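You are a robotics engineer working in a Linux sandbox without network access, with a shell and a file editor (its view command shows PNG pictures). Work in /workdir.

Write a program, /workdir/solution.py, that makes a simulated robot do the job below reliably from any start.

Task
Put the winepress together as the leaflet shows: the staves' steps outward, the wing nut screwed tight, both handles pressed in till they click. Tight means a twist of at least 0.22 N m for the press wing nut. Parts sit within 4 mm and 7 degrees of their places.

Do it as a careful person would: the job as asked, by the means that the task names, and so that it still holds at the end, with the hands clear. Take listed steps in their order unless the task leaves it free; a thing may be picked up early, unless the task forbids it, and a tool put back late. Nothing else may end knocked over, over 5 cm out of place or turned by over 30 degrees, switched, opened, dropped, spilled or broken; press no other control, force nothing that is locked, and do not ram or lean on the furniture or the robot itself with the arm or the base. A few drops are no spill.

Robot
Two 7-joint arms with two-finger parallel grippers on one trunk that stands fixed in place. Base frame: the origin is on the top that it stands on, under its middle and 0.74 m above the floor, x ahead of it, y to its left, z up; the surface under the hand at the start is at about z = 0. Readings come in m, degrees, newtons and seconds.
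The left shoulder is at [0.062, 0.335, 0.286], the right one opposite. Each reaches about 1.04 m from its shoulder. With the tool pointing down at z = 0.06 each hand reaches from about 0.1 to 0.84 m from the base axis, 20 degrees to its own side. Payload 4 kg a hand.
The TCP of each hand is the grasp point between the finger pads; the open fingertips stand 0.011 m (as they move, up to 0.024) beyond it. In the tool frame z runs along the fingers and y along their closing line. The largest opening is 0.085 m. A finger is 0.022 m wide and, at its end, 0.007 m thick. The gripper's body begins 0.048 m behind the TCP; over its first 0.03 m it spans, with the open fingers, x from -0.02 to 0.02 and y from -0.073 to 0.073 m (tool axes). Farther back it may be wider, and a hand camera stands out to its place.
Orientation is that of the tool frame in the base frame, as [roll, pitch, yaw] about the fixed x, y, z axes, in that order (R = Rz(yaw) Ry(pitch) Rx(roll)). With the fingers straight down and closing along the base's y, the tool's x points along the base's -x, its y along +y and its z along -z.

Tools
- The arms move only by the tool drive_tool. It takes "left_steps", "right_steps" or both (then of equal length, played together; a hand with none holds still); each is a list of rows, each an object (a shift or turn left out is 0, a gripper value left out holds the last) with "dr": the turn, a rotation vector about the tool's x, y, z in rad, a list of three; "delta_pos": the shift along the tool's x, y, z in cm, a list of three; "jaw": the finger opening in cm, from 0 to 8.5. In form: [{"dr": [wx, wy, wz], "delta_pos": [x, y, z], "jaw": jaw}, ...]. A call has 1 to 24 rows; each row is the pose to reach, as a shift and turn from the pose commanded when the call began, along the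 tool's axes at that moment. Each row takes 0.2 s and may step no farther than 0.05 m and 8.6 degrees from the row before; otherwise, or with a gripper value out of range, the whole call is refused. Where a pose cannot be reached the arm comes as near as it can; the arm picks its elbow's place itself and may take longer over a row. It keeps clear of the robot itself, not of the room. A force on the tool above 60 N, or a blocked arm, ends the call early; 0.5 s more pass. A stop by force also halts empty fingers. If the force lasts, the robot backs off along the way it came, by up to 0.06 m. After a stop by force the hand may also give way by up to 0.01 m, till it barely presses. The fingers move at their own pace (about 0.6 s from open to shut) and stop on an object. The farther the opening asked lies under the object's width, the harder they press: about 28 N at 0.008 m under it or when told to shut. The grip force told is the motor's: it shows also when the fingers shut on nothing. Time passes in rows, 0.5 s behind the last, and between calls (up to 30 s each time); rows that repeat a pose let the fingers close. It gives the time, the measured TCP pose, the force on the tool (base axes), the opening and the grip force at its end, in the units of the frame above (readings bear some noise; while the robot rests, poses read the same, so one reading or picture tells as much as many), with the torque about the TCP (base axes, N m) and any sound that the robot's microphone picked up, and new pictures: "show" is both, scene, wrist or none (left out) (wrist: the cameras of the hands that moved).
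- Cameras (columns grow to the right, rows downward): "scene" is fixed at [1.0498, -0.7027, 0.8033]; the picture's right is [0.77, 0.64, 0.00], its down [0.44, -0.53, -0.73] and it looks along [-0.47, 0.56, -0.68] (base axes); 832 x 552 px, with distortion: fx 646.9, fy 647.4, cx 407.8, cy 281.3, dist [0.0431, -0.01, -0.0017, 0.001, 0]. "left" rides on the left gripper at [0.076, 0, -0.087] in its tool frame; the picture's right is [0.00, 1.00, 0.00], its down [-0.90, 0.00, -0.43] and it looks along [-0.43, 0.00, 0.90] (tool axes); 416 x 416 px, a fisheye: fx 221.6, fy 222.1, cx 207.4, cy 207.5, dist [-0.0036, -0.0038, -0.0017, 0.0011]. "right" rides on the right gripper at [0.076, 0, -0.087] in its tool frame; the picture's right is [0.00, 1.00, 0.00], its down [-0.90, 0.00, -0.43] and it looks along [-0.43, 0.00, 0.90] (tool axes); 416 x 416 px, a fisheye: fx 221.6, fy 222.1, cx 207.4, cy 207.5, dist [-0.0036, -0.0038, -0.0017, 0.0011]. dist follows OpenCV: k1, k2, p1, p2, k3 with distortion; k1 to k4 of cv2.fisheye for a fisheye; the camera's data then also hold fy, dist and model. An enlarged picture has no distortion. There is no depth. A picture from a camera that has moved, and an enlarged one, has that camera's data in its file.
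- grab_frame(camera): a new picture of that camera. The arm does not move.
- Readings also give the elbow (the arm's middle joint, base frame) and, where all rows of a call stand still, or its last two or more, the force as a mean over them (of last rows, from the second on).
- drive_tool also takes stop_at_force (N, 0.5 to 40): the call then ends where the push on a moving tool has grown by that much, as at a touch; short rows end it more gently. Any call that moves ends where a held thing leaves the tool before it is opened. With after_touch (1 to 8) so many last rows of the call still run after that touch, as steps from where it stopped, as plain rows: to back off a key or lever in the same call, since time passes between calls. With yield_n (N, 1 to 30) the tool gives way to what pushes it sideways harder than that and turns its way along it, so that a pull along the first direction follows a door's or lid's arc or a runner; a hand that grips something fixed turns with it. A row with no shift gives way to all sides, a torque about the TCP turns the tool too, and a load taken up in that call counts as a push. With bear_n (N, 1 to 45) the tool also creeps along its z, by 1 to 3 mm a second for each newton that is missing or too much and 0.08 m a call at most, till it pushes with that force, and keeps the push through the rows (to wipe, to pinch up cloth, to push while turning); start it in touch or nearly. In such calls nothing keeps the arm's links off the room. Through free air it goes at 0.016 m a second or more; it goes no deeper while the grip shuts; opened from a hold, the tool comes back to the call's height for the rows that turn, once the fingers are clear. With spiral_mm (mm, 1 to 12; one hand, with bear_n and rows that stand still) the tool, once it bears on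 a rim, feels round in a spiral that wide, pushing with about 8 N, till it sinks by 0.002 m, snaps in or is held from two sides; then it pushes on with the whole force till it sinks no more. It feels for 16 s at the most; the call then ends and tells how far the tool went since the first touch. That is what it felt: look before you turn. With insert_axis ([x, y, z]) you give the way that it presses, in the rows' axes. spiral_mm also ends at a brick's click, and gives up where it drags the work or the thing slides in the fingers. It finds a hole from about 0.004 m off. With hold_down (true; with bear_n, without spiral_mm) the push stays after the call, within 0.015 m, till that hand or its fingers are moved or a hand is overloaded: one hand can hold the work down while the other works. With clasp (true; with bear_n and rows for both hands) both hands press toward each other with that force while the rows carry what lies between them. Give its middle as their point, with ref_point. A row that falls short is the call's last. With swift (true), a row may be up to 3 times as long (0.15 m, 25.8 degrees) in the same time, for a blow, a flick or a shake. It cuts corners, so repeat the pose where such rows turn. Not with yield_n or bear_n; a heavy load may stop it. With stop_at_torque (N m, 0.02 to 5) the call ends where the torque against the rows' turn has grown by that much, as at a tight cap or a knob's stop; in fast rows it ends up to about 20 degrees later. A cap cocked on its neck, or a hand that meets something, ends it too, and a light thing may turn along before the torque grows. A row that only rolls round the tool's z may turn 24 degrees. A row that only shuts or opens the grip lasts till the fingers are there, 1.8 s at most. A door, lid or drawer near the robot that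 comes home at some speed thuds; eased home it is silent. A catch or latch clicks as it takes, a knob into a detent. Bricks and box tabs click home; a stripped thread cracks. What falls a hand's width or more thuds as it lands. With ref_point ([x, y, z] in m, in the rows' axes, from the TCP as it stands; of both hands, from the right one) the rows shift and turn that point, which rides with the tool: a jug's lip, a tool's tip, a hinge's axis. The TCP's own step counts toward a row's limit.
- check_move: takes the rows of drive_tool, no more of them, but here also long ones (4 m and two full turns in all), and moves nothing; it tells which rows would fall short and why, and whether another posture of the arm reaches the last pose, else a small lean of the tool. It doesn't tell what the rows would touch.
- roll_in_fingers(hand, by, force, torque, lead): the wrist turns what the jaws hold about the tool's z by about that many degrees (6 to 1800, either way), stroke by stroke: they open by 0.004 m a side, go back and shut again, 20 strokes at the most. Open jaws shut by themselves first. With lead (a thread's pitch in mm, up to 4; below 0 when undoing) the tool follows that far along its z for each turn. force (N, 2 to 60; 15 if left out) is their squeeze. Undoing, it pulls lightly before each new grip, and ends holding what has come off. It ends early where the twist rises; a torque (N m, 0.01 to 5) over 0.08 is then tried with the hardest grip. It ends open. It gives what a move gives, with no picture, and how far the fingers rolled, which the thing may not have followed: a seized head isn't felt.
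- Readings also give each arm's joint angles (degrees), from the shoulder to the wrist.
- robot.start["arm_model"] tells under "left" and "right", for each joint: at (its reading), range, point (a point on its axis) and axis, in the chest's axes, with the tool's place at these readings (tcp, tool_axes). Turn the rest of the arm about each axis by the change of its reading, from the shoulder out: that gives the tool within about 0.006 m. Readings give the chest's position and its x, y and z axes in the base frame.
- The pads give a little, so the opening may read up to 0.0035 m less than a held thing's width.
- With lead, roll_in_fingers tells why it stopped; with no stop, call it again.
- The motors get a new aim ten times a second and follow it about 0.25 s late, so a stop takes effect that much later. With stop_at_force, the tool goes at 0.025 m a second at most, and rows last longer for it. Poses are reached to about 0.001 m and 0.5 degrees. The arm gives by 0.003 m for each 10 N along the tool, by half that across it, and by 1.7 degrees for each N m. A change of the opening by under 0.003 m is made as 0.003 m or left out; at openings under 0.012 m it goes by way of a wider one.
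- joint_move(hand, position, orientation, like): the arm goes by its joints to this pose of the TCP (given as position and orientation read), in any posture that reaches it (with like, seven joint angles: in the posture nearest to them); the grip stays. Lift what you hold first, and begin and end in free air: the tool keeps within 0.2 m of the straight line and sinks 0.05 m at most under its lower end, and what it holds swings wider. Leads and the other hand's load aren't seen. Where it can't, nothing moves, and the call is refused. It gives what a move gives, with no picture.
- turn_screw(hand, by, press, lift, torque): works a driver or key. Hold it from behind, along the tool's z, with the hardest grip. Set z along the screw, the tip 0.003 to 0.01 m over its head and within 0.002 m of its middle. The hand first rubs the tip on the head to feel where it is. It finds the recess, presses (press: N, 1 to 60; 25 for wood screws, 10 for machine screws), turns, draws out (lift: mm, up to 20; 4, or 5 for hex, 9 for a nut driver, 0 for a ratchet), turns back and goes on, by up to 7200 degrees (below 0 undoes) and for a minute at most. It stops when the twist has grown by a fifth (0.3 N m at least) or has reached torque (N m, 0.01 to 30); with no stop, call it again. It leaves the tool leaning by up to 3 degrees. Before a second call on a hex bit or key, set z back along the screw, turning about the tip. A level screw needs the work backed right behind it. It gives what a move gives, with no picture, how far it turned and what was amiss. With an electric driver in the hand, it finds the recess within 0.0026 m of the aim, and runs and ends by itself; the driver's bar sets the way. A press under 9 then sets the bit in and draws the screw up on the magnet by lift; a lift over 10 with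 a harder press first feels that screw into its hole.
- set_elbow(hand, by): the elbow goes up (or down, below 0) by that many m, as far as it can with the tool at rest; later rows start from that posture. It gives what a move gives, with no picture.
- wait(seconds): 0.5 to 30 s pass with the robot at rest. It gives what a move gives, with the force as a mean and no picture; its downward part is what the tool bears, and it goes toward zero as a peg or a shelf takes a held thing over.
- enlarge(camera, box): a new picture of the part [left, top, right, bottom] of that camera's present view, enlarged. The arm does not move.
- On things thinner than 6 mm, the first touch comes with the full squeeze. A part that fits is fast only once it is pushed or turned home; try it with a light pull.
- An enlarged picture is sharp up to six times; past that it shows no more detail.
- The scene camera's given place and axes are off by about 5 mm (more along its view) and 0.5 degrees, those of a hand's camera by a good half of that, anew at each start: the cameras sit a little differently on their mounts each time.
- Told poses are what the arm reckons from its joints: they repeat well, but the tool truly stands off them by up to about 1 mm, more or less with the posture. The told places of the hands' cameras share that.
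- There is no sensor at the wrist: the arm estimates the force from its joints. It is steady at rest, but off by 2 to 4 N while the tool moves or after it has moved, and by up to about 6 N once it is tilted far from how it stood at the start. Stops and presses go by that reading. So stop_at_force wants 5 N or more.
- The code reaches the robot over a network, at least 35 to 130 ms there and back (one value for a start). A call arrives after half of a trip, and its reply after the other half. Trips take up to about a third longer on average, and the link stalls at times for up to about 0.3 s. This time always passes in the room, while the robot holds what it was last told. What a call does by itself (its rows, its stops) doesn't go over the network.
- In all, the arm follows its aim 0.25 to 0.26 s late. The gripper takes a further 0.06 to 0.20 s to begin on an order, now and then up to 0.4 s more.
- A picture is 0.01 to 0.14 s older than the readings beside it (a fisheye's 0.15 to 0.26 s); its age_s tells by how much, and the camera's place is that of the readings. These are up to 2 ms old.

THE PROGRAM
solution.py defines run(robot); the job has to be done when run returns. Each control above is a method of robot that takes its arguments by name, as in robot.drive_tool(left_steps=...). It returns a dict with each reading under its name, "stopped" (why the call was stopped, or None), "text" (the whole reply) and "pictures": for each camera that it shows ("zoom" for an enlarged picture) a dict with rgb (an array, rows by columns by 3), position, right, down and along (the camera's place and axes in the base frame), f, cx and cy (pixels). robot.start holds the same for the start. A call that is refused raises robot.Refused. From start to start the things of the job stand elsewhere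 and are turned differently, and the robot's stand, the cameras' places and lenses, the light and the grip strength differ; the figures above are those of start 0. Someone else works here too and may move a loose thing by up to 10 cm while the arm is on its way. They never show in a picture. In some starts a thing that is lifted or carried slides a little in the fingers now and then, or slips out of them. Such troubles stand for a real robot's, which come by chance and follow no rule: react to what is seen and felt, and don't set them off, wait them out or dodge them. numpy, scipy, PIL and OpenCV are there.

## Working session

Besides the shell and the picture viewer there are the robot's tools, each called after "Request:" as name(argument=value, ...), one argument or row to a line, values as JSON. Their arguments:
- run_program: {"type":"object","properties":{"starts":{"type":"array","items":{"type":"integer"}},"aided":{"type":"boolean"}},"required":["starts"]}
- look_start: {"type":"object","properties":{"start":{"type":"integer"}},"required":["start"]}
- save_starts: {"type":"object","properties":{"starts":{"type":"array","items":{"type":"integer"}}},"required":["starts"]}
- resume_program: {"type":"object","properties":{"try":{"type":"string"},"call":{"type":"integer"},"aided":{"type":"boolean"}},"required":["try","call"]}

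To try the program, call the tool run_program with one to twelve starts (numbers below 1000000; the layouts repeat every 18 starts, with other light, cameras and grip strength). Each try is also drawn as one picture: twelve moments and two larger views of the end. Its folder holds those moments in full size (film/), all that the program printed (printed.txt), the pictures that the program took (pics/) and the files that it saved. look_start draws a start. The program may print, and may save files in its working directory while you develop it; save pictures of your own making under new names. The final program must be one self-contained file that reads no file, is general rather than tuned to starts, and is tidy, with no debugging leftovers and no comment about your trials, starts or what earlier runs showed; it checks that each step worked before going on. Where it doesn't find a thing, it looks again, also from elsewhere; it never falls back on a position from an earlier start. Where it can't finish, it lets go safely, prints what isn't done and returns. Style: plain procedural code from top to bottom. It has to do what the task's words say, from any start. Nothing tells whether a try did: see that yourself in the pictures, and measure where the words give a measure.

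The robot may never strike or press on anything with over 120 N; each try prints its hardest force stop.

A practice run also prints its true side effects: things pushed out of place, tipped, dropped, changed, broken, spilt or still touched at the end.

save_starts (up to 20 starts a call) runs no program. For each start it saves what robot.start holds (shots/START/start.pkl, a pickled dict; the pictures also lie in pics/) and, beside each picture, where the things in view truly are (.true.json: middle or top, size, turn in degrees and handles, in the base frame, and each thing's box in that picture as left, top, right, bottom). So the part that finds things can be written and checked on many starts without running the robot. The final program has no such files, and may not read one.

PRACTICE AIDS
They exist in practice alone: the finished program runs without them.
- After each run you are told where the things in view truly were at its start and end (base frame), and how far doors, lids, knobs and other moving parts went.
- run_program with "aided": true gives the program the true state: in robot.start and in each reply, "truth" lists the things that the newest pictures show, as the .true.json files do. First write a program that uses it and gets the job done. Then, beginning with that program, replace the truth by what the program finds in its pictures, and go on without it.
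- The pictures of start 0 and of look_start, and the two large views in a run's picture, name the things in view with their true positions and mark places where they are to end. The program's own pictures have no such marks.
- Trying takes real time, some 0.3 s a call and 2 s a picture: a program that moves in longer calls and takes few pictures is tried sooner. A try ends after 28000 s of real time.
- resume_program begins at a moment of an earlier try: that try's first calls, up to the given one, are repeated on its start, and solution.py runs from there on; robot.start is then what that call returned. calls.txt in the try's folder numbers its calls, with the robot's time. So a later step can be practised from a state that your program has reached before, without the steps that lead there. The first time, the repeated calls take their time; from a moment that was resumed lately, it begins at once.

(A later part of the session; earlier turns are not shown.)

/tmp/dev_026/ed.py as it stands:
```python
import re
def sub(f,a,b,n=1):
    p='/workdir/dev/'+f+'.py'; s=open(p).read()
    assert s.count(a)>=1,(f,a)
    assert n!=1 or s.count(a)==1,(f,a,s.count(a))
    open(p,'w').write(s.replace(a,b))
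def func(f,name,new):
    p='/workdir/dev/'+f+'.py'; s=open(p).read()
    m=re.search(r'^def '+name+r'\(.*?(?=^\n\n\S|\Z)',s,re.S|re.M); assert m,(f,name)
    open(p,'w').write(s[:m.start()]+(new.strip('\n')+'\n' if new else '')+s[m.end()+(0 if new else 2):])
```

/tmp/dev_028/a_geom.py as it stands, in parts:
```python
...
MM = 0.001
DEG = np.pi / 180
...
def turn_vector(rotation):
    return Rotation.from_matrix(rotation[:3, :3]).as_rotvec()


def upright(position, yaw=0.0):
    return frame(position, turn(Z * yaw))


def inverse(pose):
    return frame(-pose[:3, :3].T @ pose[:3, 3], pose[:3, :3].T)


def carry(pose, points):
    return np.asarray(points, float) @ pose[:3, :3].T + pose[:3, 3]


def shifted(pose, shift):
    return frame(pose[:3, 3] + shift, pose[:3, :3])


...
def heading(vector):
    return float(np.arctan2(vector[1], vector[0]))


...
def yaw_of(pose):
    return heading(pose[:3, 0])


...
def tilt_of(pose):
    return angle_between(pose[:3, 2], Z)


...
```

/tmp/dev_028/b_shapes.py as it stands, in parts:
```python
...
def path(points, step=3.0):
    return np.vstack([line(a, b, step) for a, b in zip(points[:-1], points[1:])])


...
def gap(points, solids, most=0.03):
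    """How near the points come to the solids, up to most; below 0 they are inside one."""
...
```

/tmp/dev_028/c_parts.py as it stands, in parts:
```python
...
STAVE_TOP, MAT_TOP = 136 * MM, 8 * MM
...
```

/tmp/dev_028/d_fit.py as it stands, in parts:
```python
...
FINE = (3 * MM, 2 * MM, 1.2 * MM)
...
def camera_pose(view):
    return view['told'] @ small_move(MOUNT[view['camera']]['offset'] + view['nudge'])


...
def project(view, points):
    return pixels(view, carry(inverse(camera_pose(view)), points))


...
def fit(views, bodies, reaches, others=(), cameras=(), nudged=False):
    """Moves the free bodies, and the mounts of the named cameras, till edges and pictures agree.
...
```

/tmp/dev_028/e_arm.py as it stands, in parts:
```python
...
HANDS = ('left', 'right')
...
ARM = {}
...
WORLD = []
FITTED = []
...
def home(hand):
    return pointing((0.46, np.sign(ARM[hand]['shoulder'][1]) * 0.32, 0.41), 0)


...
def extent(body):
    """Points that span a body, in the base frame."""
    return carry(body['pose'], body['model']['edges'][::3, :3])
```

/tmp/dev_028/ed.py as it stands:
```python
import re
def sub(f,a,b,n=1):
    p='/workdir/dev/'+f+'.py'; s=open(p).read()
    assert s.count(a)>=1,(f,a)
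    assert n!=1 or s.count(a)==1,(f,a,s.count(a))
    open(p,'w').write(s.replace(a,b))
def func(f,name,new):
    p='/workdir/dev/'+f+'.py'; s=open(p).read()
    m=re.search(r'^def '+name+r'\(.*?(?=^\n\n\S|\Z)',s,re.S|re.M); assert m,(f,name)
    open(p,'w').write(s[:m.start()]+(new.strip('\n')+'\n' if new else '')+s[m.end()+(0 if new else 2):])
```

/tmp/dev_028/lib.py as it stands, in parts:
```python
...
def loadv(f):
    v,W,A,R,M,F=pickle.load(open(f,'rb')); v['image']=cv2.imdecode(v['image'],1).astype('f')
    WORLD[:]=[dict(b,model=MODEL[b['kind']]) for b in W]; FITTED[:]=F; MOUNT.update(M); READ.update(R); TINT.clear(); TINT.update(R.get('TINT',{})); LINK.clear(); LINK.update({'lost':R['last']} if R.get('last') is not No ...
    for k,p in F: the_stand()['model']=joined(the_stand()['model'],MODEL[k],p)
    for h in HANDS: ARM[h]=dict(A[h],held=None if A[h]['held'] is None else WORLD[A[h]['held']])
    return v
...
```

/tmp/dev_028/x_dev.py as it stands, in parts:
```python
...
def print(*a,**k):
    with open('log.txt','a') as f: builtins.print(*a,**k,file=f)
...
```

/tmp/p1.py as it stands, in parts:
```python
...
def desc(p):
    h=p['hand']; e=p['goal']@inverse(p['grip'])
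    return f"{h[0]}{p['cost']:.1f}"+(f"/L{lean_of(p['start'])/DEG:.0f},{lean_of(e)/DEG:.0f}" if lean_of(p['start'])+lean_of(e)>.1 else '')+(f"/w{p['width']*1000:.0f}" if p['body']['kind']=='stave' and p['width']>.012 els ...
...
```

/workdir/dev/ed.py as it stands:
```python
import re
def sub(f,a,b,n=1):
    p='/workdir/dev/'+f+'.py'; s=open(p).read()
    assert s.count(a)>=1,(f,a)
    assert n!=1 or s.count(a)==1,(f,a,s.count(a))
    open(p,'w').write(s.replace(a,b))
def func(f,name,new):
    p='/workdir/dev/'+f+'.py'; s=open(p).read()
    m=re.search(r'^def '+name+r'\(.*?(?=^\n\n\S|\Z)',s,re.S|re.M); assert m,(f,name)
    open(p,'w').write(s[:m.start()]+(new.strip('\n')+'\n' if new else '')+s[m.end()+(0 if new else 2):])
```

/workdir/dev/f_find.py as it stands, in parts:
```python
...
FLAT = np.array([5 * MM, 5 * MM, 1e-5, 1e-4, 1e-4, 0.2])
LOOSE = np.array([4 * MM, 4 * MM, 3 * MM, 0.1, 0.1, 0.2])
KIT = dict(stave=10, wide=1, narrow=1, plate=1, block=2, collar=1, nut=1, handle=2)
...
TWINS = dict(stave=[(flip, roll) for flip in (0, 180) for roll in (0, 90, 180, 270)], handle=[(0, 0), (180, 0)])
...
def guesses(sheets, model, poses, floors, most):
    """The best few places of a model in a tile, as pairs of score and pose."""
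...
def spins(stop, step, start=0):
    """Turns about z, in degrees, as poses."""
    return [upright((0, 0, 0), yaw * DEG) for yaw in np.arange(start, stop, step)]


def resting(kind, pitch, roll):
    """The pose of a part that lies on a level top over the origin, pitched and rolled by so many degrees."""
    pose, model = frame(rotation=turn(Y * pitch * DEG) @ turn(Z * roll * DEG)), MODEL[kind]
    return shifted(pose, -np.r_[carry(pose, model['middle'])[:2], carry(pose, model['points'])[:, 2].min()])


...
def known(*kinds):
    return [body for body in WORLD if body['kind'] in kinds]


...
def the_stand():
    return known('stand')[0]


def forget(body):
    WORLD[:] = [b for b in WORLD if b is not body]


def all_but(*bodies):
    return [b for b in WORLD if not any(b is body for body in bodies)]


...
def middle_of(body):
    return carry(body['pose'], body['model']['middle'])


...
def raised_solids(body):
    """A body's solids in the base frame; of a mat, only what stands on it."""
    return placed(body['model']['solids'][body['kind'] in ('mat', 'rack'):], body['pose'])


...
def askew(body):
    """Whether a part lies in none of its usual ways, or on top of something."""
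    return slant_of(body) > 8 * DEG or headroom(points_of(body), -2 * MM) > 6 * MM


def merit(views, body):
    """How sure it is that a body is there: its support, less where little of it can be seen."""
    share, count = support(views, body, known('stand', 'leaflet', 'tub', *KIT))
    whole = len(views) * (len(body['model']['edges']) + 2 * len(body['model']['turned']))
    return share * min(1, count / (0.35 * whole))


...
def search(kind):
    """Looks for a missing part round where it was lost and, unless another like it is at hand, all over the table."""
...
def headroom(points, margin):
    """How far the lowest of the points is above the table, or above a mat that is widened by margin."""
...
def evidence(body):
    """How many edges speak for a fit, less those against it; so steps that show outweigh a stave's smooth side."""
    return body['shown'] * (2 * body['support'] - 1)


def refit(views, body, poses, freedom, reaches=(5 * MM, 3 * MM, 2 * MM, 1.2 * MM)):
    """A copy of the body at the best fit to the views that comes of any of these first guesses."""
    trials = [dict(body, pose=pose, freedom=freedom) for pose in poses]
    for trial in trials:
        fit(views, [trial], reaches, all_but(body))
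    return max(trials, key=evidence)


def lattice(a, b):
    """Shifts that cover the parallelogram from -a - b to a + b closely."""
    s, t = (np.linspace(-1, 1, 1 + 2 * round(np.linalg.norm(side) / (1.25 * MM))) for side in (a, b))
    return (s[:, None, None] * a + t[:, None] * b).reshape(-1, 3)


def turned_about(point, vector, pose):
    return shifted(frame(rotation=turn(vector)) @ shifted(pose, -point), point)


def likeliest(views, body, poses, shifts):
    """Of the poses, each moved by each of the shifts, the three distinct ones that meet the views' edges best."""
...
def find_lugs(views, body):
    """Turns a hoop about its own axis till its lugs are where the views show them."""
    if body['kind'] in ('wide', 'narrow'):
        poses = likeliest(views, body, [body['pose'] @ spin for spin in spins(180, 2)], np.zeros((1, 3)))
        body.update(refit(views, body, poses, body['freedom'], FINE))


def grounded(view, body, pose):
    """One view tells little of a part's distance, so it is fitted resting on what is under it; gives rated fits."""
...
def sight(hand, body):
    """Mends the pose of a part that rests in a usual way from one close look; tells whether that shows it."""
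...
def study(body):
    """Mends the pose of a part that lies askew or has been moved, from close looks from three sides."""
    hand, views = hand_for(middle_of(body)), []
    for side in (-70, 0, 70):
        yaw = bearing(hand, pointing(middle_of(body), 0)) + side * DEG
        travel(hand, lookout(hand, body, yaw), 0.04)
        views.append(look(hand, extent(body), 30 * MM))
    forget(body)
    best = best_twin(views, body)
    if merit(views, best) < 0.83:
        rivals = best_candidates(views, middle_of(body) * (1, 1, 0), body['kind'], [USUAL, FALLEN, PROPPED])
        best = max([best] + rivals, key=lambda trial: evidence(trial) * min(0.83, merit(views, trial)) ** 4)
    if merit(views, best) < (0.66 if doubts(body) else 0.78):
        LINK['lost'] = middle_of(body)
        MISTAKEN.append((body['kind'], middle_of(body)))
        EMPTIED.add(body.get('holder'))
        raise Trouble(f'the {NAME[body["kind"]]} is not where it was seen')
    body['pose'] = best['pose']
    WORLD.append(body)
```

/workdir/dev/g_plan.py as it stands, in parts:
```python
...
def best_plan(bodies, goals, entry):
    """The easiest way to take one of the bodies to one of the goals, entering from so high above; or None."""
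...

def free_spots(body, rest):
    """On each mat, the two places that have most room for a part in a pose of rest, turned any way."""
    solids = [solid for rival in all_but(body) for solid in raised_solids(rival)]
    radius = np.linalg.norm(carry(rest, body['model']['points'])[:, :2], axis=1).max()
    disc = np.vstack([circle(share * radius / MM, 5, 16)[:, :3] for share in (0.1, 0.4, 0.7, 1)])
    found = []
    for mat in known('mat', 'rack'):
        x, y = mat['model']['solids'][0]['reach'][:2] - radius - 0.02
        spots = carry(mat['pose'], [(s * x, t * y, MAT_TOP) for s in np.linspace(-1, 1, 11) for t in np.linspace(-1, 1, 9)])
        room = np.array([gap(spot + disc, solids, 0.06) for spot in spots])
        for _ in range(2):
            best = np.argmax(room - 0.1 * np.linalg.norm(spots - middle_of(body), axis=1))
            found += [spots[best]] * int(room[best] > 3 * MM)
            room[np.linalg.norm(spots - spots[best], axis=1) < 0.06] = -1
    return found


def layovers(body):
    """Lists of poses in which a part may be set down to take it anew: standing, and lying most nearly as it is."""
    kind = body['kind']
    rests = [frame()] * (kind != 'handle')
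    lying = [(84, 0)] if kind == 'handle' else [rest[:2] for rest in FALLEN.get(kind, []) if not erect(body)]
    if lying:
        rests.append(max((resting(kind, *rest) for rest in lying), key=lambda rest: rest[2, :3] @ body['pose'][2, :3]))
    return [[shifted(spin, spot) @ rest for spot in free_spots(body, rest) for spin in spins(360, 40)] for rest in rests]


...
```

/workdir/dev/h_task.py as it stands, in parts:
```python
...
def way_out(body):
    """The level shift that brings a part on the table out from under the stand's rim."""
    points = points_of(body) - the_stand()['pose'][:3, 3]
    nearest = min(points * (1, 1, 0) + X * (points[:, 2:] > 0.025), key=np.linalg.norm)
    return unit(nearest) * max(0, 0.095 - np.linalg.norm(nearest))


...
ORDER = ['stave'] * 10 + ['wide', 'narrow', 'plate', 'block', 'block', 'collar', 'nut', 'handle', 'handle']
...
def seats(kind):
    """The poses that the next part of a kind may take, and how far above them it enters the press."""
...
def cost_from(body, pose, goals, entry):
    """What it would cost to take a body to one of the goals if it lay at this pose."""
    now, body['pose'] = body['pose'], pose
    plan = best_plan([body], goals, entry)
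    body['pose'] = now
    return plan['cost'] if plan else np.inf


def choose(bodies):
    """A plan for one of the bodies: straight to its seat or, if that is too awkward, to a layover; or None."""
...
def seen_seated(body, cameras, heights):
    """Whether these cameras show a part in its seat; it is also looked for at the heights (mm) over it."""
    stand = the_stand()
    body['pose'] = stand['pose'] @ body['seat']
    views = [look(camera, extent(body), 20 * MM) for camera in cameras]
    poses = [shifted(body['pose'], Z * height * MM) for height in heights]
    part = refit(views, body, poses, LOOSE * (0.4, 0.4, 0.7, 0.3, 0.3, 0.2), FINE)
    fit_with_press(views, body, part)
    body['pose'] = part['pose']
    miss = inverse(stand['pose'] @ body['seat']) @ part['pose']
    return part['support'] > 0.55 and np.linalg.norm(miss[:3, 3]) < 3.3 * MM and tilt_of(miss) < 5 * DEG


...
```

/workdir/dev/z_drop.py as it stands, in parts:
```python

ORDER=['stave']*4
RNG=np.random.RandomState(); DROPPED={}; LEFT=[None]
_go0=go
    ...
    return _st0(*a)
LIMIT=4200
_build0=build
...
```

```bash
cd /workdir; cat > /tmp/e9.py <<'E'
exec(open('/workdir/dev/ed.py').read())
sub('h_task','''    poses = [shifted(body['pose'], Z * height * MM) for height in heights]
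''','''    flips = spins(360, 180 if body['kind'] == 'stave' else 360)
    poses = [shifted(body['pose'], Z * height * MM) @ flip for height in heights for flip in flips]
''')
sub('h_task','''    return part['support'] > 0.55 and np.linalg.norm(miss[:3, 3]) < 3.3 * MM and tilt_of(miss) < 5 * DEG''',
'''    near = np.linalg.norm(miss[:3, 3]) < 3.3 * MM and tilt_of(miss) < 5 * DEG and miss[0, 0] > 0
    return near and part['support'] > 0.55''')
sub('h_task','''"""Whether these cameras show a part in its seat; it is also looked for at the heights (mm) over it."""''','''"""Whether these cameras show a part in its seat, a stave with its steps outward; heights (mm) are first guesses."""''')
E
python3 /tmp/e9.py; cat > /tmp/q8.py <<'E'
exec(open('/workdir/dev/lib.py').read())
import glob,re
for run in sys.argv[1:]:
    d=f'/workdir/runs/{run}/'; log=open(d+'log.txt').read()
    for f in sorted(glob.glob(d+'v*_sight_*')):
        v=loadv(f); n=int(os.path.basename(f)[1:5]); hand=v['camera']
        c=camera_pose(v); cand=[b for b in known(*KIT)]
        body=min(cand,key=lambda b:np.linalg.norm(project(v,extent(b)).mean(0)-208)+1e4*(carry(inverse(c),middle_of(b))[2]<0)+1e4*(b['kind']!=ORDER[len(FITTED)]))
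        look=lambda *a:v; p0=body['pose'].copy(); t0=time.time()
        r=sight(hand,body); m=re.search(rf'  sight \[\d+s #{n} \d+r\] (.*)',log)
        new=np.r_[(body['pose'][:3,3]-p0[:3,3])*1000,turn_vector(body['pose']@inverse(p0))/DEG]
        old=np.array([float(x) for x in re.findall(r'-?\d+\.\d*',m[1])[:6]]) if m else None
        if old is None or not r or np.abs(new-old).max()>.8: print(run[-2:],n,body['kind'],r,new,'| old',m and m[1],f'{time.time()-t0:.1f}s',flush=True)
print('done')
E
(OMP_NUM_THREADS=1 timeout 560 python3 /tmp/q8.py 026_start7 026_start10 028_start11 028_start12 > /tmp/q2a.txt 2>&1 &) ; OMP_NUM_THREADS=1 timeout 560 python3 /tmp/q8.py 026_start13 026_start17 028_start14 028_start15 > /tmp/q2b.txt 2>&1; sleep 10; cat /tmp/q2a.txt /tmp/q2b.txt
```

```text
t7 100 stave True [-0.72 -1.43 -0.   -0.   -0.    1.06] | old [-0.87 -1.35 -0.  ] [-0.   -0.    0.14] z 8.0 tilt 0 0.97 0.6s
t7 330 narrow True [ -0.43  -0.26  -0.4    0.09   0.01 179.67] | old [-0.43 -0.25 -0.4 ] [ 0.01 -0.06 -0.33] z 8.0 tilt 0 0.94 3.5s
t7 436 collar True [ -0.45  -0.41  -0.45  -0.46  -0.1  -12.  ] | old [-0.45 -0.41 -0.45] [-0.43 -0.19 12.  ] z 8.0 tilt 0 0.99 0.3s
t7 640 handle False [0. 0. 0. 0. 0. 0.] | old None 0.4s
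t7 668 handle True [1.23 0.72 0.95 1.62 0.81 0.42] | old [1.21 0.61 0.95] [-0.11  0.81  0.49] z 15.4 tilt 82 0.96 0.4s
10 436 stave True [ 0.69 -0.63 -0.55 -0.56 -1.11  0.94] | old [-1.1   1.01 -0.59] [ 0.28 -0.02 -0.75] z 8.0 tilt 0 0.98 0.6s
10 464 wide True [  -0.44   -1.31   -0.31   -0.09   -0.12 -179.83] | old [-0.44 -1.31 -0.31] [ 0.08 -0.06  0.18] z 8.0 tilt 0 0.86 3.5s
10 501 wide True [ 0.16  1.01 -0.65 -0.07 -0.07 64.92] | old None 3.3s
10 529 wide True [-0.62  0.22 -0.31  0.05 -0.04 64.4 ] | old [-0.74  0.24 -0.31] [ 0.03 -0.06 11.48] z 8.0 tilt 0 0.71 3.4s
10 728 nut True [ 0.44  0.27 -0.86 -2.28 -1.88 -0.29] | old [ 0.02  0.83 -1.03] [-0.32 -0.39 -0.31] z 8.0 tilt 0 0.99 0.3s
10 907 handle True [   0.65   -0.26   -0.8     0.07   -0.15 -178.79] | old [ 0.32 -0.15 -0.9 ] [  0.68   0.08 178.14] z 8.0 tilt 0 0.91 0.6s
10 941 handle True [  0.97  -0.45  -0.64  -0.24  -0.43 177.04] | old [ 0.67 -0.42 -0.71] [-0.18 -0.45  8.06] z 8.0 tilt 0 0.85 0.6s
13 307 wide True [ -0.49  -0.8   -0.42   0.04  -0.15 179.68] | old [-0.48 -0.81 -0.42] [-0.09 -0.02 -0.31] z 8.0 tilt 0 0.82 4.0s
13 335 narrow True [  -0.57   -0.35   -0.25    0.04    0.54 -179.93] | old [-0.67 -0.45 -0.83] [-0.08 -0.    0.06] z 8.0 tilt 0 0.85 3.7s
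13 659 handle True [  0.16   1.07  -0.58   0.43   0.49 177.68] | old [ 0.22  1.02 -0.58] [ 0.35 -0.23 13.81] z 8.0 tilt 0 0.92 0.5s
17 439 collar True [-1.19  0.   -1.05 -0.13  0.48  4.  ] | old [-1.18 -0.01 -1.05] [-0.12  0.49 -0.  ] z 0.0 tilt 0 0.98 0.3s
17 505 nut True [ 0.26  0.66  0.16  1.98 -1.87 -0.15] | old [-0.53 -0.01 -0.16] [-0.6   0.79 -0.05] z 8.0 tilt 0 0.98 0.3s
17 682 handle False [0. 0. 0. 0. 0. 0.] | old None 0.4s
15 264 stave True [-0.61 -0.46 -0.26 -0.76  0.37  3.45] | old [-0.3   0.94 -0.29] [0.04 0.09 2.21] z 8.0 tilt 0 0.93 0.6s
15 291 stave False [0. 0. 0. 0. 0. 0.] | old None 0.6s
done
```

```bash
cd /workdir; cat > /tmp/e10.py <<'E'
exec(open('/workdir/dev/ed.py').read())
func('f_find','grounded','''def grounded(view, body, poses):
    """One view tells little of a part's distance, so it is fitted resting on what is under it; gives the best fit."""
    variants = [(pose, LOOSE * (1, 1, 0.05, 1, 1, 1), 0.0) for pose in poses]
    variants += [(upright(pose[:3, 3], yaw_of(pose)), FLAT, 0.06) for pose in poses if tilt_of(pose) < 12 * DEG]
    trials = []
    for pose, freedom, bonus in variants:
        ray = carry(pose, body['model']['middle']) - camera_pose(view)[:3, 3]
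        over = headroom(carry(pose, body['model']['points']), -2 * MM)
        if abs(over) < 10 * MM:
            pose = shifted(pose, -over * ray / ray[2])
        trial = refit([view], body, [pose], freedom, FINE)
        find_lugs([view], trial)
        trials.append((merit([view], trial) + bonus - 0.15 * (abs(over) >= 10 * MM), trial))
    return max(trials, key=lambda rated: rated[0])[1]
''')
func('f_find','sight','''def sight(hand, body):
    """Mends the pose of a part that rests in a usual way from one close look; tells whether that shows it."""
    view, fits = look(hand, extent(body), 20 * MM), []
    forget(body)
    for flip in (0, 180) if body['kind'] in TWINS else (0,):
        poses = [turned_about(middle_of(body), Z * (flip + yaw) * DEG, body['pose']) for yaw in (0, -12, -8, -4, 4, 8, 12)]
        fits.append(grounded(view, body, poses[:1] + likeliest([view], body, poses, lattice(10 * MM * X, 10 * MM * Y))))
    fits = [trial for trial in fits if merit([view], trial) > 0.78]
    if fits:
        body['pose'] = max(fits, key=evidence)['pose']
    WORLD.append(body)
    return bool(fits)
''')
E
python3 /tmp/e10.py; (OMP_NUM_THREADS=1 timeout 560 python3 /tmp/q8.py 026_start7 026_start10 028_start11 028_start12 > /tmp/q2a.txt 2>&1 &) ; OMP_NUM_THREADS=1 timeout 560 python3 /tmp/q8.py 026_start13 026_start17 028_start14 028_start15 > /tmp/q2b.txt 2>&1; sleep 10; cat /tmp/q2a.txt /tmp/q2b.txt
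cat > /tmp/q9.py <<'E'
exec(open('/tmp/p1.py').read().split("if __name__")[0])
import glob
v=loadv(sorted(glob.glob('/workdir/runs/028_start11/v0375*'))[0])
for h in HANDS: ARM[h].update(aim=home(h),held=None)
b=[b for b in known('stave') if askew(b)][0]
print(middle_of(b),the_stand()['pose'][:3,3])
for pose in (b['pose'],shifted(upright(middle_of(b)*(1,1,0),heading(b['pose'][:3,2]))@resting('stave',90,180),0*Z)):
    b['pose']=pose; print(pose[2,:3],way_out(b)); t0=time.time(); p=choose([b]); print(p and (desc(p),p['start'][:3,3]),time.time()-t0)
E
python3 /tmp/q9.py
```

```text
t7 100 stave True [-0.72 -1.43 -0.   -0.   -0.    1.06] | old [-0.87 -1.35 -0.  ] [-0.   -0.    0.14] z 8.0 tilt 0 0.97 0.7s
t7 436 collar True [ -0.45  -0.41  -0.45  -0.46  -0.1  -12.  ] | old [-0.45 -0.41 -0.45] [-0.43 -0.19 12.  ] z 8.0 tilt 0 0.99 0.3s
t7 640 handle False [0. 0. 0. 0. 0. 0.] | old None 0.4s
10 464 wide True [  -0.44   -1.31   -0.31   -0.09   -0.12 -179.83] | old [-0.44 -1.31 -0.31] [ 0.08 -0.06  0.18] z 8.0 tilt 0 0.86 3.6s
10 501 wide True [ 0.16  1.01 -0.65 -0.07 -0.07 64.92] | old None 3.6s
10 529 wide True [-0.62  0.22 -0.31  0.05 -0.04 64.4 ] | old [-0.74  0.24 -0.31] [ 0.03 -0.06 11.48] z 8.0 tilt 0 0.71 3.8s
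10 589 narrow True [   0.64   -0.73    0.73    0.38   -1.7  -179.99] | old [ 0.64 -0.73  0.73] [1.08 0.24 0.  ] z 8.0 tilt 0 0.94 3.6s
10 941 handle True [   0.7    -0.42   -0.71   -0.69    0.31 -177.57] | old [ 0.67 -0.42 -0.71] [-0.18 -0.45  8.06] z 8.0 tilt 0 0.85 0.6s
13 99 stave True [ 0.41 -2.59 -0.   -0.    0.   -0.72] | old [ 0.6  -2.55 -0.  ] [-0.   0.   0.6] z 8.0 tilt 0 0.96 0.7s
13 307 wide True [ -0.49  -0.8   -0.42   0.04  -0.15 179.66] | old [-0.48 -0.81 -0.42] [-0.09 -0.02 -0.31] z 8.0 tilt 0 0.82 3.8s
13 335 narrow True [  -0.57   -0.35   -0.25    0.04    0.54 -179.93] | old [-0.67 -0.45 -0.83] [-0.08 -0.    0.06] z 8.0 tilt 0 0.85 3.5s
13 659 handle True [  0.16   1.07  -0.58   0.43   0.49 177.69] | old [ 0.22  1.02 -0.58] [ 0.35 -0.23 13.81] z 8.0 tilt 0 0.92 0.6s
17 439 collar True [-1.19  0.   -1.05 -0.13  0.48  4.  ] | old [-1.18 -0.01 -1.05] [-0.12  0.49 -0.  ] z 0.0 tilt 0 0.98 0.3s
17 682 handle False [0. 0. 0. 0. 0. 0.] | old None 0.5s
15 291 stave False [0. 0. 0. 0. 0. 0.] | old None 0.7s
done
[ 0.47 -0.11  0.01] [ 0.51 -0.   -0.  ]
[-1.   -0.01  0.07] [ 0.   -0.01  0.  ]
('r22.2/L33,52/w24R/c15.7', array([ 0.51, -0.1 ,  0.03])) 4.057919263839722
[1. 0. 0.] [ 0.   -0.01  0.  ]
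('r14.7/L37,52/w24R/c7.1', array([ 0.44, -0.12,  0.03])) 3.8369929790496826
```

```bash
cd /workdir; cat >> /tmp/q9.py <<'E'
goals,height=seats('stave'); height+=.007; onward=0
for poses in layovers(b):
    costs=np.array([cost_from(b,pose,goals,height) for pose in poses]+[np.inf]); print(np.sort(costs)[:12],len(poses))
    goals=[pose for pose,c in zip(poses,costs) if c<costs.min()+.7]; height,onward=.01,onward+costs.min()+.7
    r=best_plan([b],goals,height); print(len(goals),onward,r and (desc(r),r['start'][:3,3],r['goal'][:3,3]))
print([(k['kind'],middle_of(k)) for k in known('leaflet','block','stave')])
E
python3 /tmp/q9.py
```

```text
[ 0.47 -0.11  0.01] [ 0.51 -0.   -0.  ]
[-1.   -0.01  0.07] [ 0.   -0.01  0.  ]
('r22.2/L33,52/w24R/c15.7', array([ 0.51, -0.1 ,  0.03])) 3.6073179244995117
[1. 0. 0.] [ 0.   -0.01  0.  ]
('r14.7/L37,52/w24R/c7.1', array([ 0.44, -0.12,  0.03])) 3.4816718101501465
[1.14 1.15 1.19 1.2  1.23 1.24 1.25 1.26 1.27 1.28 1.31 1.31] 36
31 1.8392328887566116 ('r12.8/L37,52/w24/c7.1', array([ 0.44, -0.12,  0.03]), array([0.56, 0.16, 0.01]))
[inf] 0
0 inf None
[('leaflet', array([0.22, 0.  , 0.13])), ('stave', array([ 0.56, -0.36,  0.06])), ('stave', array([ 0.63, -0.42,  0.06])), ('stave', array([ 0.63, -0.36,  0.06])), ('stave', array([ 0.63, -0.3 ,  0.06])), ('stave', array([ 0.63, -0.25,  0.06])), ('block', array([ 0.46, -0.21,  0.02])), ('block', array([ 0.52, -0.31,  0.02])), ('stave', array([ 0.47, -0.11,  0.01])), ('stave', array([ 0.38, -0.2 ,  0.06]))]
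```

```bash
cd /workdir; cat > /tmp/e11.py <<'E'
exec(open('/workdir/dev/ed.py').read())
func('g_plan','free_spots','''def free_spots(body, rest):
    """On each mat, the two poses like rest that leave most room round a part."""
    solids = [solid for rival in all_but(body) for solid in raised_solids(rival)]
    points = carry(rest, body['model']['points'][::2])
    points = np.vstack([points[::3], points * (1, 1, 0) + 5 * MM * Z])
    found = []
    for mat in known('mat', 'rack'):
        x, y = mat['model']['solids'][0]['reach'][:2] - np.abs(points[:, :2]).max(0) - 0.02
        spots = carry(mat['pose'], [(s, t, MAT_TOP) for s in np.linspace(-x, x, 11) for t in np.linspace(-y, y, 11)])
        room = np.array([gap(spot + points, solids, 0.05) for spot in spots])
        for _ in range(2):
            best = np.argmax(room - 0.1 * np.linalg.norm(spots - middle_of(body), axis=1) - (room < 4 * MM))
            found += [shifted(rest, spots[best])] * int(room[best] >= 4 * MM)
            room[np.linalg.norm(spots - spots[best], axis=1) < 0.06] = -1
    return found
''')
sub('g_plan',"    return [[shifted(spin, spot) @ rest for spot in free_spots(body, rest) for spin in spins(360, 40)] for rest in rests]","    return [[pose for spin in spins(360, 40) for pose in free_spots(body, spin @ rest)] for rest in rests]")
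E
python3 /tmp/e11.py; (OMP_NUM_THREADS=1 timeout 560 python3 /tmp/p1.py 6 7 8 9 3 > /tmp/p1a.txt 2>&1 &) ; OMP_NUM_THREADS=1 python3 /tmp/q9.py; sleep 200; cat /tmp/p1a.txt
```

```text
[ 0.47 -0.11  0.01] [ 0.51 -0.   -0.  ]
[-1.   -0.01  0.07] [ 0.   -0.01  0.  ]
('r11.7/L4,5/w24R', array([ 0.43, -0.12,  0.03])) 16.29244327545166
[1. 0. 0.] [ 0.   -0.01  0.  ]
('r10.6/w24R', array([ 0.43, -0.12,  0.03])) 11.852171421051025
[1.14 1.15 1.2  1.21 1.23 1.24 1.25 1.25 1.28 1.31 1.33 1.33] 36
32 1.8411456706339064 ('r12.8/L37,52/w24/c7.1', array([ 0.44, -0.12,  0.03]), array([0.56, 0.15, 0.01]))
[5.15 5.3  5.32 5.38 5.38 5.43 5.5  5.59 5.59 5.74 5.78 5.83] 33
13 7.686613717333255 ('r2.9/w24', array([ 0.43, -0.12,  0.03]), array([ 0.39, -0.23,  0.02]))
[('leaflet', array([0.22, 0.  , 0.13])), ('stave', array([ 0.56, -0.36,  0.06])), ('stave', array([ 0.63, -0.42,  0.06])), ('stave', array([ 0.63, -0.36,  0.06])), ('stave', array([ 0.63, -0.3 ,  0.06])), ('stave', array([ 0.63, -0.25,  0.06])), ('block', array([ 0.46, -0.21,  0.02])), ('block', array([ 0.52, -0.31,  0.02])), ('stave', array([ 0.47, -0.11,  0.01])), ('stave', array([ 0.38, -0.2 ,  0.06]))]
6 askew:[] r1.5 r1.4 r1.4 r1.4 r1.4 r1.4 r1.4 r1.4 r1.5 r1.5 wi:l0.9 na:l0.6 pl:r0.3 bl:r0.2 bl:r0.3 co:r0.8 nu:l0.5 ha:l3.2/L30,52 ha:l3.6R ha:r2.9/L39,45 55
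7 askew:[] r1.5 r1.4 r1.4 r1.4 r1.4 r1.4 r1.4 r1.4 r1.4 r1.5 wi:l0.8 na:l0.9 pl:r0.4 bl:r0.4 bl:r0.4 co:r1.5/L12,12 nu:l0.5/L7,0 ha:l2.7/L46,37 ha:l3.8/L7,6R ha:r2.8/L46,37 40
8 askew:[] r1.8 r1.7 r1.5 r1.4 r1.4 r1.4 r1.4 r1.4 r1.5 r1.5 wi:l0.6 na:l0.7 pl:r0.3 bl:r0.3 bl:r0.3 co:r0.8 nu:l0.4 ha:l3.9/L29,52 ha:l4.6/L2,6R ha:l2.9/L31,52 43
9 askew:['block'] r1.5 r1.4 r1.4 r1.4 r1.4 r1.4 r1.4 r1.4 r1.4 r1.5 wi:l0.8 na:l0.6 pl:r0.3 bl:r0.3 bl:r1.2/L6,12 co:r0.8 nu:l0.5/L11,0 ha:l0.2 ha:l3.7R ha:l2.8/L46,37 47
```

```bash
cd /workdir; cat > /tmp/e12.py <<'E'
exec(open('/workdir/dev/ed.py').read())
sub('f_find',"key=lambda trial: evidence(trial) * min(0.83, merit(views, trial)) ** 4)","key=lambda trial: (merit(views, trial) > 0.78, evidence(trial)))")
sub('z_drop',"ORDER=['stave']*4\nRNG=np.random.RandomState(); DROPPED={}; LEFT=[None]","RNG=np.random.RandomState(); LEFT=[None]\nDROPPED={k:1 for k in list(RNG.permutation(10)[:9])+[RNG.choice([10,11]),RNG.choice([13,14]),RNG.choice([12,15,19]),RNG.choice([17,18,19,19])]}")
sub('z_drop',"LIMIT=4200","LIMIT=8400")
E
python3 /tmp/e12.py; cat /tmp/p1a.txt | tail -1; EXTRA=z_drop dev/mk; df -h /workdir | tail -1; rm -f runs/027_start*/v*_{survey,tile_views,find_press}_*.pkl.none
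```

```text
9 askew:['block'] r1.5 r1.4 r1.4 r1.4 r1.4 r1.4 r1.4 r1.4 r1.4 r1.5 wi:l0.8 na:l0.6 pl:r0.3 bl:r0.3 bl:r1.2/L6,12 co:r0.8 nu:l0.5/L11,0 ha:l0.2 ha:l3.7R ha:l2.8/L46,37 47
2279 lines
/dev/vda        252G  9.9G   72G  13% /
```

Request:
run_program(
  starts=[1,6,8,9],
  aided=true,
)

```text
start 1: the program ran to its end; ended at 1399 s after 949 calls; force stops 0; side effects: none; picture: runs/029_start1/film.png
truly, at the start (base frame, m): winepress stand middle [0.5, -0.012, 0.088], turned -89.0 degrees; oak stave middle [0.685, -0.417, 0.058], turned 0.0 degrees; oak stave middle [0.685, -0.361, 0.058], turned 0.0 degrees; oak stave middle [0.685, -0.305, 0.058], turned 0.0 degrees; oak stave middle [0.685, -0.249, 0.058], turned 0.0 degrees; oak stave middle [0.685, -0.193, 0.058], turned 0.0 degrees; oak stave middle [0.615, -0.417, 0.058], turned 0.0 degrees; oak stave middle [0.615, -0.361, 0.058], turned 0.0 degrees; oak stave middle [0.615, -0.305, 0.058], turned 0.0 degrees; oak stave middle [0.615, -0.249, 0.058], turned 0.0 degrees; oak stave middle [0.615, -0.193, 0.058], turned 0.0 degrees; press plate middle [0.475, -0.387, 0.031], turned 90.0 degrees; press block middle [0.525, -0.258, 0.021], turned -92.0 degrees; press block middle [0.476, -0.151, 0.018], turned 116.0 degrees; thrust collar middle [0.456, -0.278, 0.013], turned 126.0 degrees; wide hoop middle [0.659, 0.244, 0.015], turned 5.0 degrees
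truly, at the end (base frame, m): winepress stand middle [0.5, -0.012, 0.088], turned -89.0 degrees; oak stave middle [0.456, -0.03, 0.086], turned -161.0 degrees; oak stave middle [0.476, -0.057, 0.086], turned -125.0 degrees; oak stave middle [0.51, -0.067, 0.086], turned -89.0 degrees; oak stave middle [0.542, -0.055, 0.086], turned -53.0 degrees; oak stave middle [0.54, 0.034, 0.086], turned 56.0 degrees; oak stave middle [0.455, 0.005, 0.086], turned 163.0 degrees; oak stave middle [0.475, 0.033, 0.086], turned 127.0 degrees; oak stave middle [0.507, 0.044, 0.086], turned 92.0 degrees; oak stave middle [0.562, -0.027, 0.086], turned -16.0 degrees; oak stave middle [0.561, 0.007, 0.086], turned 20.0 degrees; press plate middle [0.509, -0.012, 0.077], turned 121.0 degrees; press block middle [0.509, -0.012, 0.111], turned -180.0 degrees; press block middle [0.509, -0.011, 0.136], turned 0.0 degrees; thrust collar middle [0.508, -0.012, 0.153], turned 170.0 degrees; wide hoop middle [0.508, -0.011, 0.083], turned -90.0 degrees

start 6: the program ran to its end; ended at 3347 s after 1801 calls; force stops 0; side effects: none; picture: runs/029_start6/film.png
truly, at the start (base frame, m): winepress stand middle [0.55, -0.019, 0.088], turned -152.0 degrees; oak stave middle [0.685, -0.415, 0.058], turned 1.0 degrees; oak stave middle [0.684, -0.359, 0.058], turned 1.0 degrees; oak stave middle [0.683, -0.303, 0.058], turned 1.0 degrees; oak stave middle [0.682, -0.247, 0.058], turned 1.0 degrees; oak stave middle [0.681, -0.191, 0.058], turned 1.0 degrees; oak stave middle [0.615, -0.417, 0.058], turned 1.0 degrees; oak stave middle [0.614, -0.361, 0.058], turned 1.0 degrees; oak stave middle [0.613, -0.305, 0.058], turned 1.0 degrees; oak stave middle [0.612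, -0.249, 0.058], turned 1.0 degrees; oak stave middle [0.611, -0.193, 0.058], turned 1.0 degrees; press plate middle [0.475, -0.389, 0.031], turned 91.0 degrees; press block middle [0.566, -0.277, 0.021], turned 97.0 degrees; press block middle [0.512, -0.208, 0.021], turned 91.0 degrees; thrust collar middle [0.424, -0.29, 0.013], turned -150.0 degrees; wide hoop middle [0.645, 0.22, 0.015], turned 90.0 degrees
truly, at the end (base frame, m): winepress stand middle [0.55, -0.018, 0.088], turned -152.0 degrees; oak stave middle [0.505, -0.052, 0.086], turned -152.0 degrees; oak stave middle [0.53, -0.076, 0.086], turned -116.0 degrees; oak stave middle [0.564, -0.081, 0.086], turned -80.0 degrees; oak stave middle [0.545, 0.029, 0.086], turned 100.0 degrees; oak stave middle [0.579, 0.024, 0.086], turned 63.0 degrees; oak stave middle [0.515, 0.013, 0.086], turned 136.0 degrees; oak stave middle [0.499, -0.018, 0.086], turned 172.0 degrees; oak stave middle [0.594, -0.065, 0.086], turned -45.0 degrees; oak stave middle [0.609, -0.034, 0.086], turned -9.0 degrees; oak stave middle [0.603, 0.0, 0.086], turned 28.0 degrees; press plate middle [0.554, -0.026, 0.077], turned 129.0 degrees; press block middle [0.554, -0.026, 0.111], turned 117.0 degrees; press block middle [0.554, -0.025, 0.136], turned 27.0 degrees; thrust collar middle [0.554, -0.026, 0.153], turned -171.0 degrees; wide hoop middle [0.554, -0.026, 0.083], turned -153.0 degrees

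start 8: the program ran to its end; ended at 3278 s after 1786 calls; force stops 0; side effects: none; picture: runs/029_start8/film.png
truly, at the start (base frame, m): winepress stand middle [0.567, -0.008, 0.088], turned 11.0 degrees; oak stave middle [0.635, -0.417, 0.058], turned 0.0 degrees; oak stave middle [0.635, -0.361, 0.058], turned 0.0 degrees; oak stave middle [0.635, -0.305, 0.058], turned 0.0 degrees; oak stave middle [0.635, -0.249, 0.058], turned 0.0 degrees; oak stave middle [0.635, -0.193, 0.058], turned 0.0 degrees; oak stave middle [0.565, -0.417, 0.058], turned 0.0 degrees; oak stave middle [0.565, -0.361, 0.058], turned 0.0 degrees; oak stave middle [0.565, -0.305, 0.058], turned 0.0 degrees; oak stave middle [0.565, -0.249, 0.058], turned 0.0 degrees; oak stave middle [0.565, -0.193, 0.058], turned 0.0 degrees; press plate middle [0.425, -0.387, 0.031], turned 90.0 degrees; press block middle [0.5, -0.283, 0.021], turned -18.0 degrees; press block middle [0.465, -0.207, 0.021], turned 90.0 degrees; thrust collar middle [0.4, -0.215, 0.013], turned -152.0 degrees; wide hoop middle [0.625, 0.219, 0.015], turned 16.0 degrees
truly, at the end (base frame, m): winepress stand middle [0.567, -0.008, 0.088], turned 11.0 degrees; oak stave middle [0.527, -0.04, 0.086], turned -133.0 degrees; oak stave middle [0.511, -0.01, 0.086], turned -170.0 degrees; oak stave middle [0.515, 0.024, 0.086], turned 154.0 degrees; oak stave middle [0.539, 0.049, 0.086], turned 119.0 degrees; oak stave middle [0.573, 0.055, 0.086], turned 83.0 degrees; oak stave middle [0.603, 0.04, 0.086], turned 47.0 degrees; oak stave middle [0.558, -0.055, 0.086], turned -97.0 degrees; oak stave middle [0.592, -0.048, 0.086], turned -61.0 degrees; oak stave middle [0.616, -0.024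, 0.086], turned -25.0 degrees; oak stave middle [0.62, 0.01, 0.086], turned 11.0 degrees; press plate middle [0.565, 0.0, 0.077], turned 135.0 degrees; press block middle [0.566, 0.001, 0.136], turned 9.0 degrees; press block middle [0.565, 0.0, 0.111], turned -169.0 degrees; thrust collar middle [0.565, 0.001, 0.153], turned 175.0 degrees; wide hoop middle [0.565, 0.001, 0.083], turned 10.0 degrees

start 9: the program ran to its end; ended at 1481 s after 1021 calls; force stops 0; side effects: none; picture: runs/029_start9/film.png
truly, at the start (base frame, m): winepress stand middle [0.528, -0.058, 0.088], turned -178.0 degrees; oak stave middle [0.685, -0.467, 0.058], turned 0.0 degrees; oak stave middle [0.685, -0.411, 0.058], turned 0.0 degrees; oak stave middle [0.685, -0.355, 0.058], turned 0.0 degrees; oak stave middle [0.685, -0.299, 0.058], turned 0.0 degrees; oak stave middle [0.685, -0.243, 0.058], turned 0.0 degrees; oak stave middle [0.615, -0.467, 0.058], turned 0.0 degrees; oak stave middle [0.615, -0.411, 0.058], turned 0.0 degrees; oak stave middle [0.615, -0.355, 0.058], turned 0.0 degrees; oak stave middle [0.615, -0.299, 0.058], turned 0.0 degrees; oak stave middle [0.615, -0.243, 0.058], turned 0.0 degrees; press plate middle [0.475, -0.437, 0.031], turned 90.0 degrees; press block middle [0.527, -0.298, 0.021], turned 155.0 degrees; press block middle [0.52, -0.207, 0.018], turned 90.0 degrees; thrust collar middle [0.406, -0.263, 0.013], turned -18.0 degrees; wide hoop middle [0.629, 0.185, 0.015], turned -91.0 degrees
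truly, at the end (base frame, m): winepress stand middle [0.528, -0.058, 0.088], turned -178.0 degrees; oak stave middle [0.485, -0.1, 0.086], turned -142.0 degrees; oak stave middle [0.473, -0.068, 0.086], turned -178.0 degrees; oak stave middle [0.514, -0.12, 0.086], turned -105.0 degrees; oak stave middle [0.548, -0.118, 0.086], turned -70.0 degrees; oak stave middle [0.544, -0.013, 0.086], turned 75.0 degrees; oak stave middle [0.573, -0.032, 0.086], turned 38.0 degrees; oak stave middle [0.483, -0.035, 0.086], turned 145.0 degrees; oak stave middle [0.51, -0.014, 0.086], turned 110.0 degrees; oak stave middle [0.575, -0.097, 0.086], turned -35.0 degrees; oak stave middle [0.584, -0.064, 0.086], turned 3.0 degrees; press plate middle [0.528, -0.066, 0.077], turned 112.0 degrees; press block middle [0.529, -0.066, 0.111], turned 91.0 degrees; press block middle [0.529, -0.065, 0.136], turned -179.0 degrees; thrust collar middle [0.528, -0.066, 0.153], turned -168.0 degrees; wide hoop middle [0.529, -0.066, 0.083], turned 1.0 degrees
```

```bash
cd /workdir; for k in 1 9; do echo "#### $k"; grep -E "^== 1[0-9]|^DROP|Trying|Stopped|^END|Traceback|Error|RELAY|PUT BACK|study|^world|False|tighten True|pressed" runs/029_start$k/log.txt | grep -v "tighten False" | cut -c1-170 | tail -n +2; done
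```

```text
#### 1
DROP 9 stave [371s #282 982r] [ 626.86 -318.65   90.66] low 41 r 330
Trying again: dropped on purpose.
world [376s #300 1236r] stave(597,-389,16;-93,91|0.81) {}
  study [479s #309 1271r] [ 595.86 -388.     24.77] up [ 0.84  0.54 -0.05] low 8.6 0.92
  take [479s #309 1280r] right [ 583.54 -396.63   43.01] cost 10.9 crowd 0.0 lean 33,0 w 24 jaw 36 RELAY
  study [531s #334 1431r] [ 562.43 -372.43   16.38] up [1. 0. 0.] low 7.8 0.92
  take [531s #334 1441r] right [ 566.66 -349.     34.6 ] cost 6.9 crowd 0.1 lean 45,45 w 24 jaw 36 RELAY
== 10 wide [620s #385 1727r]
== 11 narrow [653s #412 1857r]
DROP 11 narrow [673s #424 1907r] [430.88 255.71  46.51] low 39 r 278
Trying again: dropped on purpose.
world [678s #434 1931r] narrow(433,255,16;175,0|1.18) {}
  seat [716s #462 2057r] False [2.66 1.77 1.16] [-0.25  0.18 -0.66] st [ 0.01 -0.19] narrow=0.92/272 stand=0.85/1656
== 12 plate [723s #471 2077r]
== 13 block [759s #498 2170r]
  study [773s #508 2206r] [ 474.68 -150.99   17.9 ] up [-0.09 -0.19  0.98] low -0.3 0.93
DROP 13 block [787s #520 2247r] [ 519.31 -197.56   67.78] low 55 r 187
Trying again: dropped on purpose.
world [794s #530 2271r] block(475,-151,18;25,12|1.13) block(523,-241,21;78,1|1.32) {}
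  study [810s #539 2302r] [ 475.02 -150.74   18.3 ] up [-0.05 -0.18  0.98] low 1.2 0.95
== 14 block [838s #564 2391r]
  study [852s #574 2413r] [ 475.05 -151.01   18.03] up [-0.07 -0.2   0.98] low 0.2 0.94
== 15 collar [878s #596 2478r]
DROP 15 collar [894s #608 2503r] [ 468.51 -211.47   45.24] low 40 r 204
Trying again: dropped on purpose.
world [898s #618 2518r] collar(461,-247,15;0,2|1.45) {}
== 16 nut [929s #644 2586r]
DROP 16 nut [950s #658 2630r] [620.75 227.14  49.8 ] low 41 r 264
Trying again: dropped on purpose.
world [957s #668 2653r] nut(665,323,18;109,0|1.30) {}
  tighten True 0.66
== 17 handle [1276s #847 3913r]
DROP 17 handle [1291s #855 3941r] [539.36 186.18  48.8 ] low 39 r 199
Trying again: dropped on purpose.
world [1295s #865 3960r] handle(497,201,21;10,85|0.92) handle(551,129,19;7,84|1.02) {}
  pressed [1349s #907 4139r] {'snap', 'heard'}
== 18 handle [1349s #907 4139r]
  pressed [1394s #943 4262r] {'snap', 'heard'}
END [1399s #946 4269r] 19 stand [506.67 -11.29   0.  ] [  0.     0.   -88.62]
#### 9
DROP 1 stave [139s #83 389r] [ 598.   -152.69  196.92] low 147 r 112
Trying again: dropped on purpose.
world [145s #93 430r] stave(598,-154,51;-1,1|1.04) {}
== 10 wide [448s #321 1231r]
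  sight [459s #327 1250r] False [0. 0. 0.] [0. 0. 0.] z 7.9 tilt 0 0.59
Trying again: the wide hoop is not where it was seen.
world [493s #349 1366r] wide(628,186,15;89,0|1.03) {}
DROP 10 wide [528s #361 1439r] [609.81  93.29 166.88] low 159 r 179
Trying again: dropped on purpose.
world [534s #375 1506r] wide(612,96,15;117,0|1.01) {}
Trying again: the wide hoop slipped out of the fingers.
world [573s #409 1677r] wide(612,97,15;-63,0|0.96) {}
== 11 narrow [634s #435 1808r]
== 12 plate [667s #462 1932r]
== 13 block [705s #492 2066r]
  study [719s #502 2095r] [ 518.93 -206.23   19.03] up [ 0.02 -0.28  0.96] low 0.5 0.94
== 14 block [746s #527 2179r]
  study [759s #537 2210r] [ 519.08 -206.24   19.15] up [ 0.02 -0.29  0.96] low 0.5 0.95
DROP 14 block [773s #543 2245r] [ 519.36 -206.24   51.46] low 33 r 141
Trying again: dropped on purpose.
world [780s #553 2268r] block(517,-188,12;13,2|1.03) {}
== 15 collar [811s #576 2356r]
DROP 15 collar [828s #589 2395r] [ 456.6  -177.75   59.54] low 55 r 133
Trying again: dropped on purpose.
world [833s #599 2411r] collar(449,-192,6;0,1|1.31) {}
Trying again: the fingers missed the thrust collar.
Trying again: the fingers missed the thrust collar.
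world [874s #646 2529r] collar(441,-196,6;0,1|1.26) {}
== 16 nut [928s #672 2620r]
DROP 16 nut [951s #686 2666r] [617.8  215.97  46.02] low 35 r 295
Trying again: dropped on purpose.
world [956s #704 2707r] nut(647,323,18;10,0|1.17) {}
  tighten True 0.56
== 17 handle [1246s #880 3807r]
DROP 17 handle [1265s #892 3854r] [492.93  44.58 180.03] low 154 r 116
Trying again: dropped on purpose.
world [1270s #902 3875r] handle(471,169,18;145,85|0.84) handle(498,53,45;-12,2|1.02) {}
  study [1287s #911 3918r] [496.04  42.74  26.09] up [-0.01  0.    1.  ] low 0.3 0.89
  pressed [1341s #944 4098r] {'heard', 'snap'}
== 18 handle [1341s #944 4098r]
  take [1370s #947 4193r] left [462.33 176.    37.04] cost 3.3 crowd 0.0 lean 1,2 w 22 jaw 34 RELAY
DROP 18 handle [1406s #955 4244r] [442.37 236.16  50.2 ] low 40 r 314
Trying again: dropped on purpose.
world [1411s #973 4293r] handle(360,169,11;49,84|0.97) {}
  pressed [1475s #1015 4424r] {'heard', 'snap'}
END [1481s #1018 4433r] 19 stand [527.08 -65.11   0.  ] [  -0.     -0.   -177.89]
```

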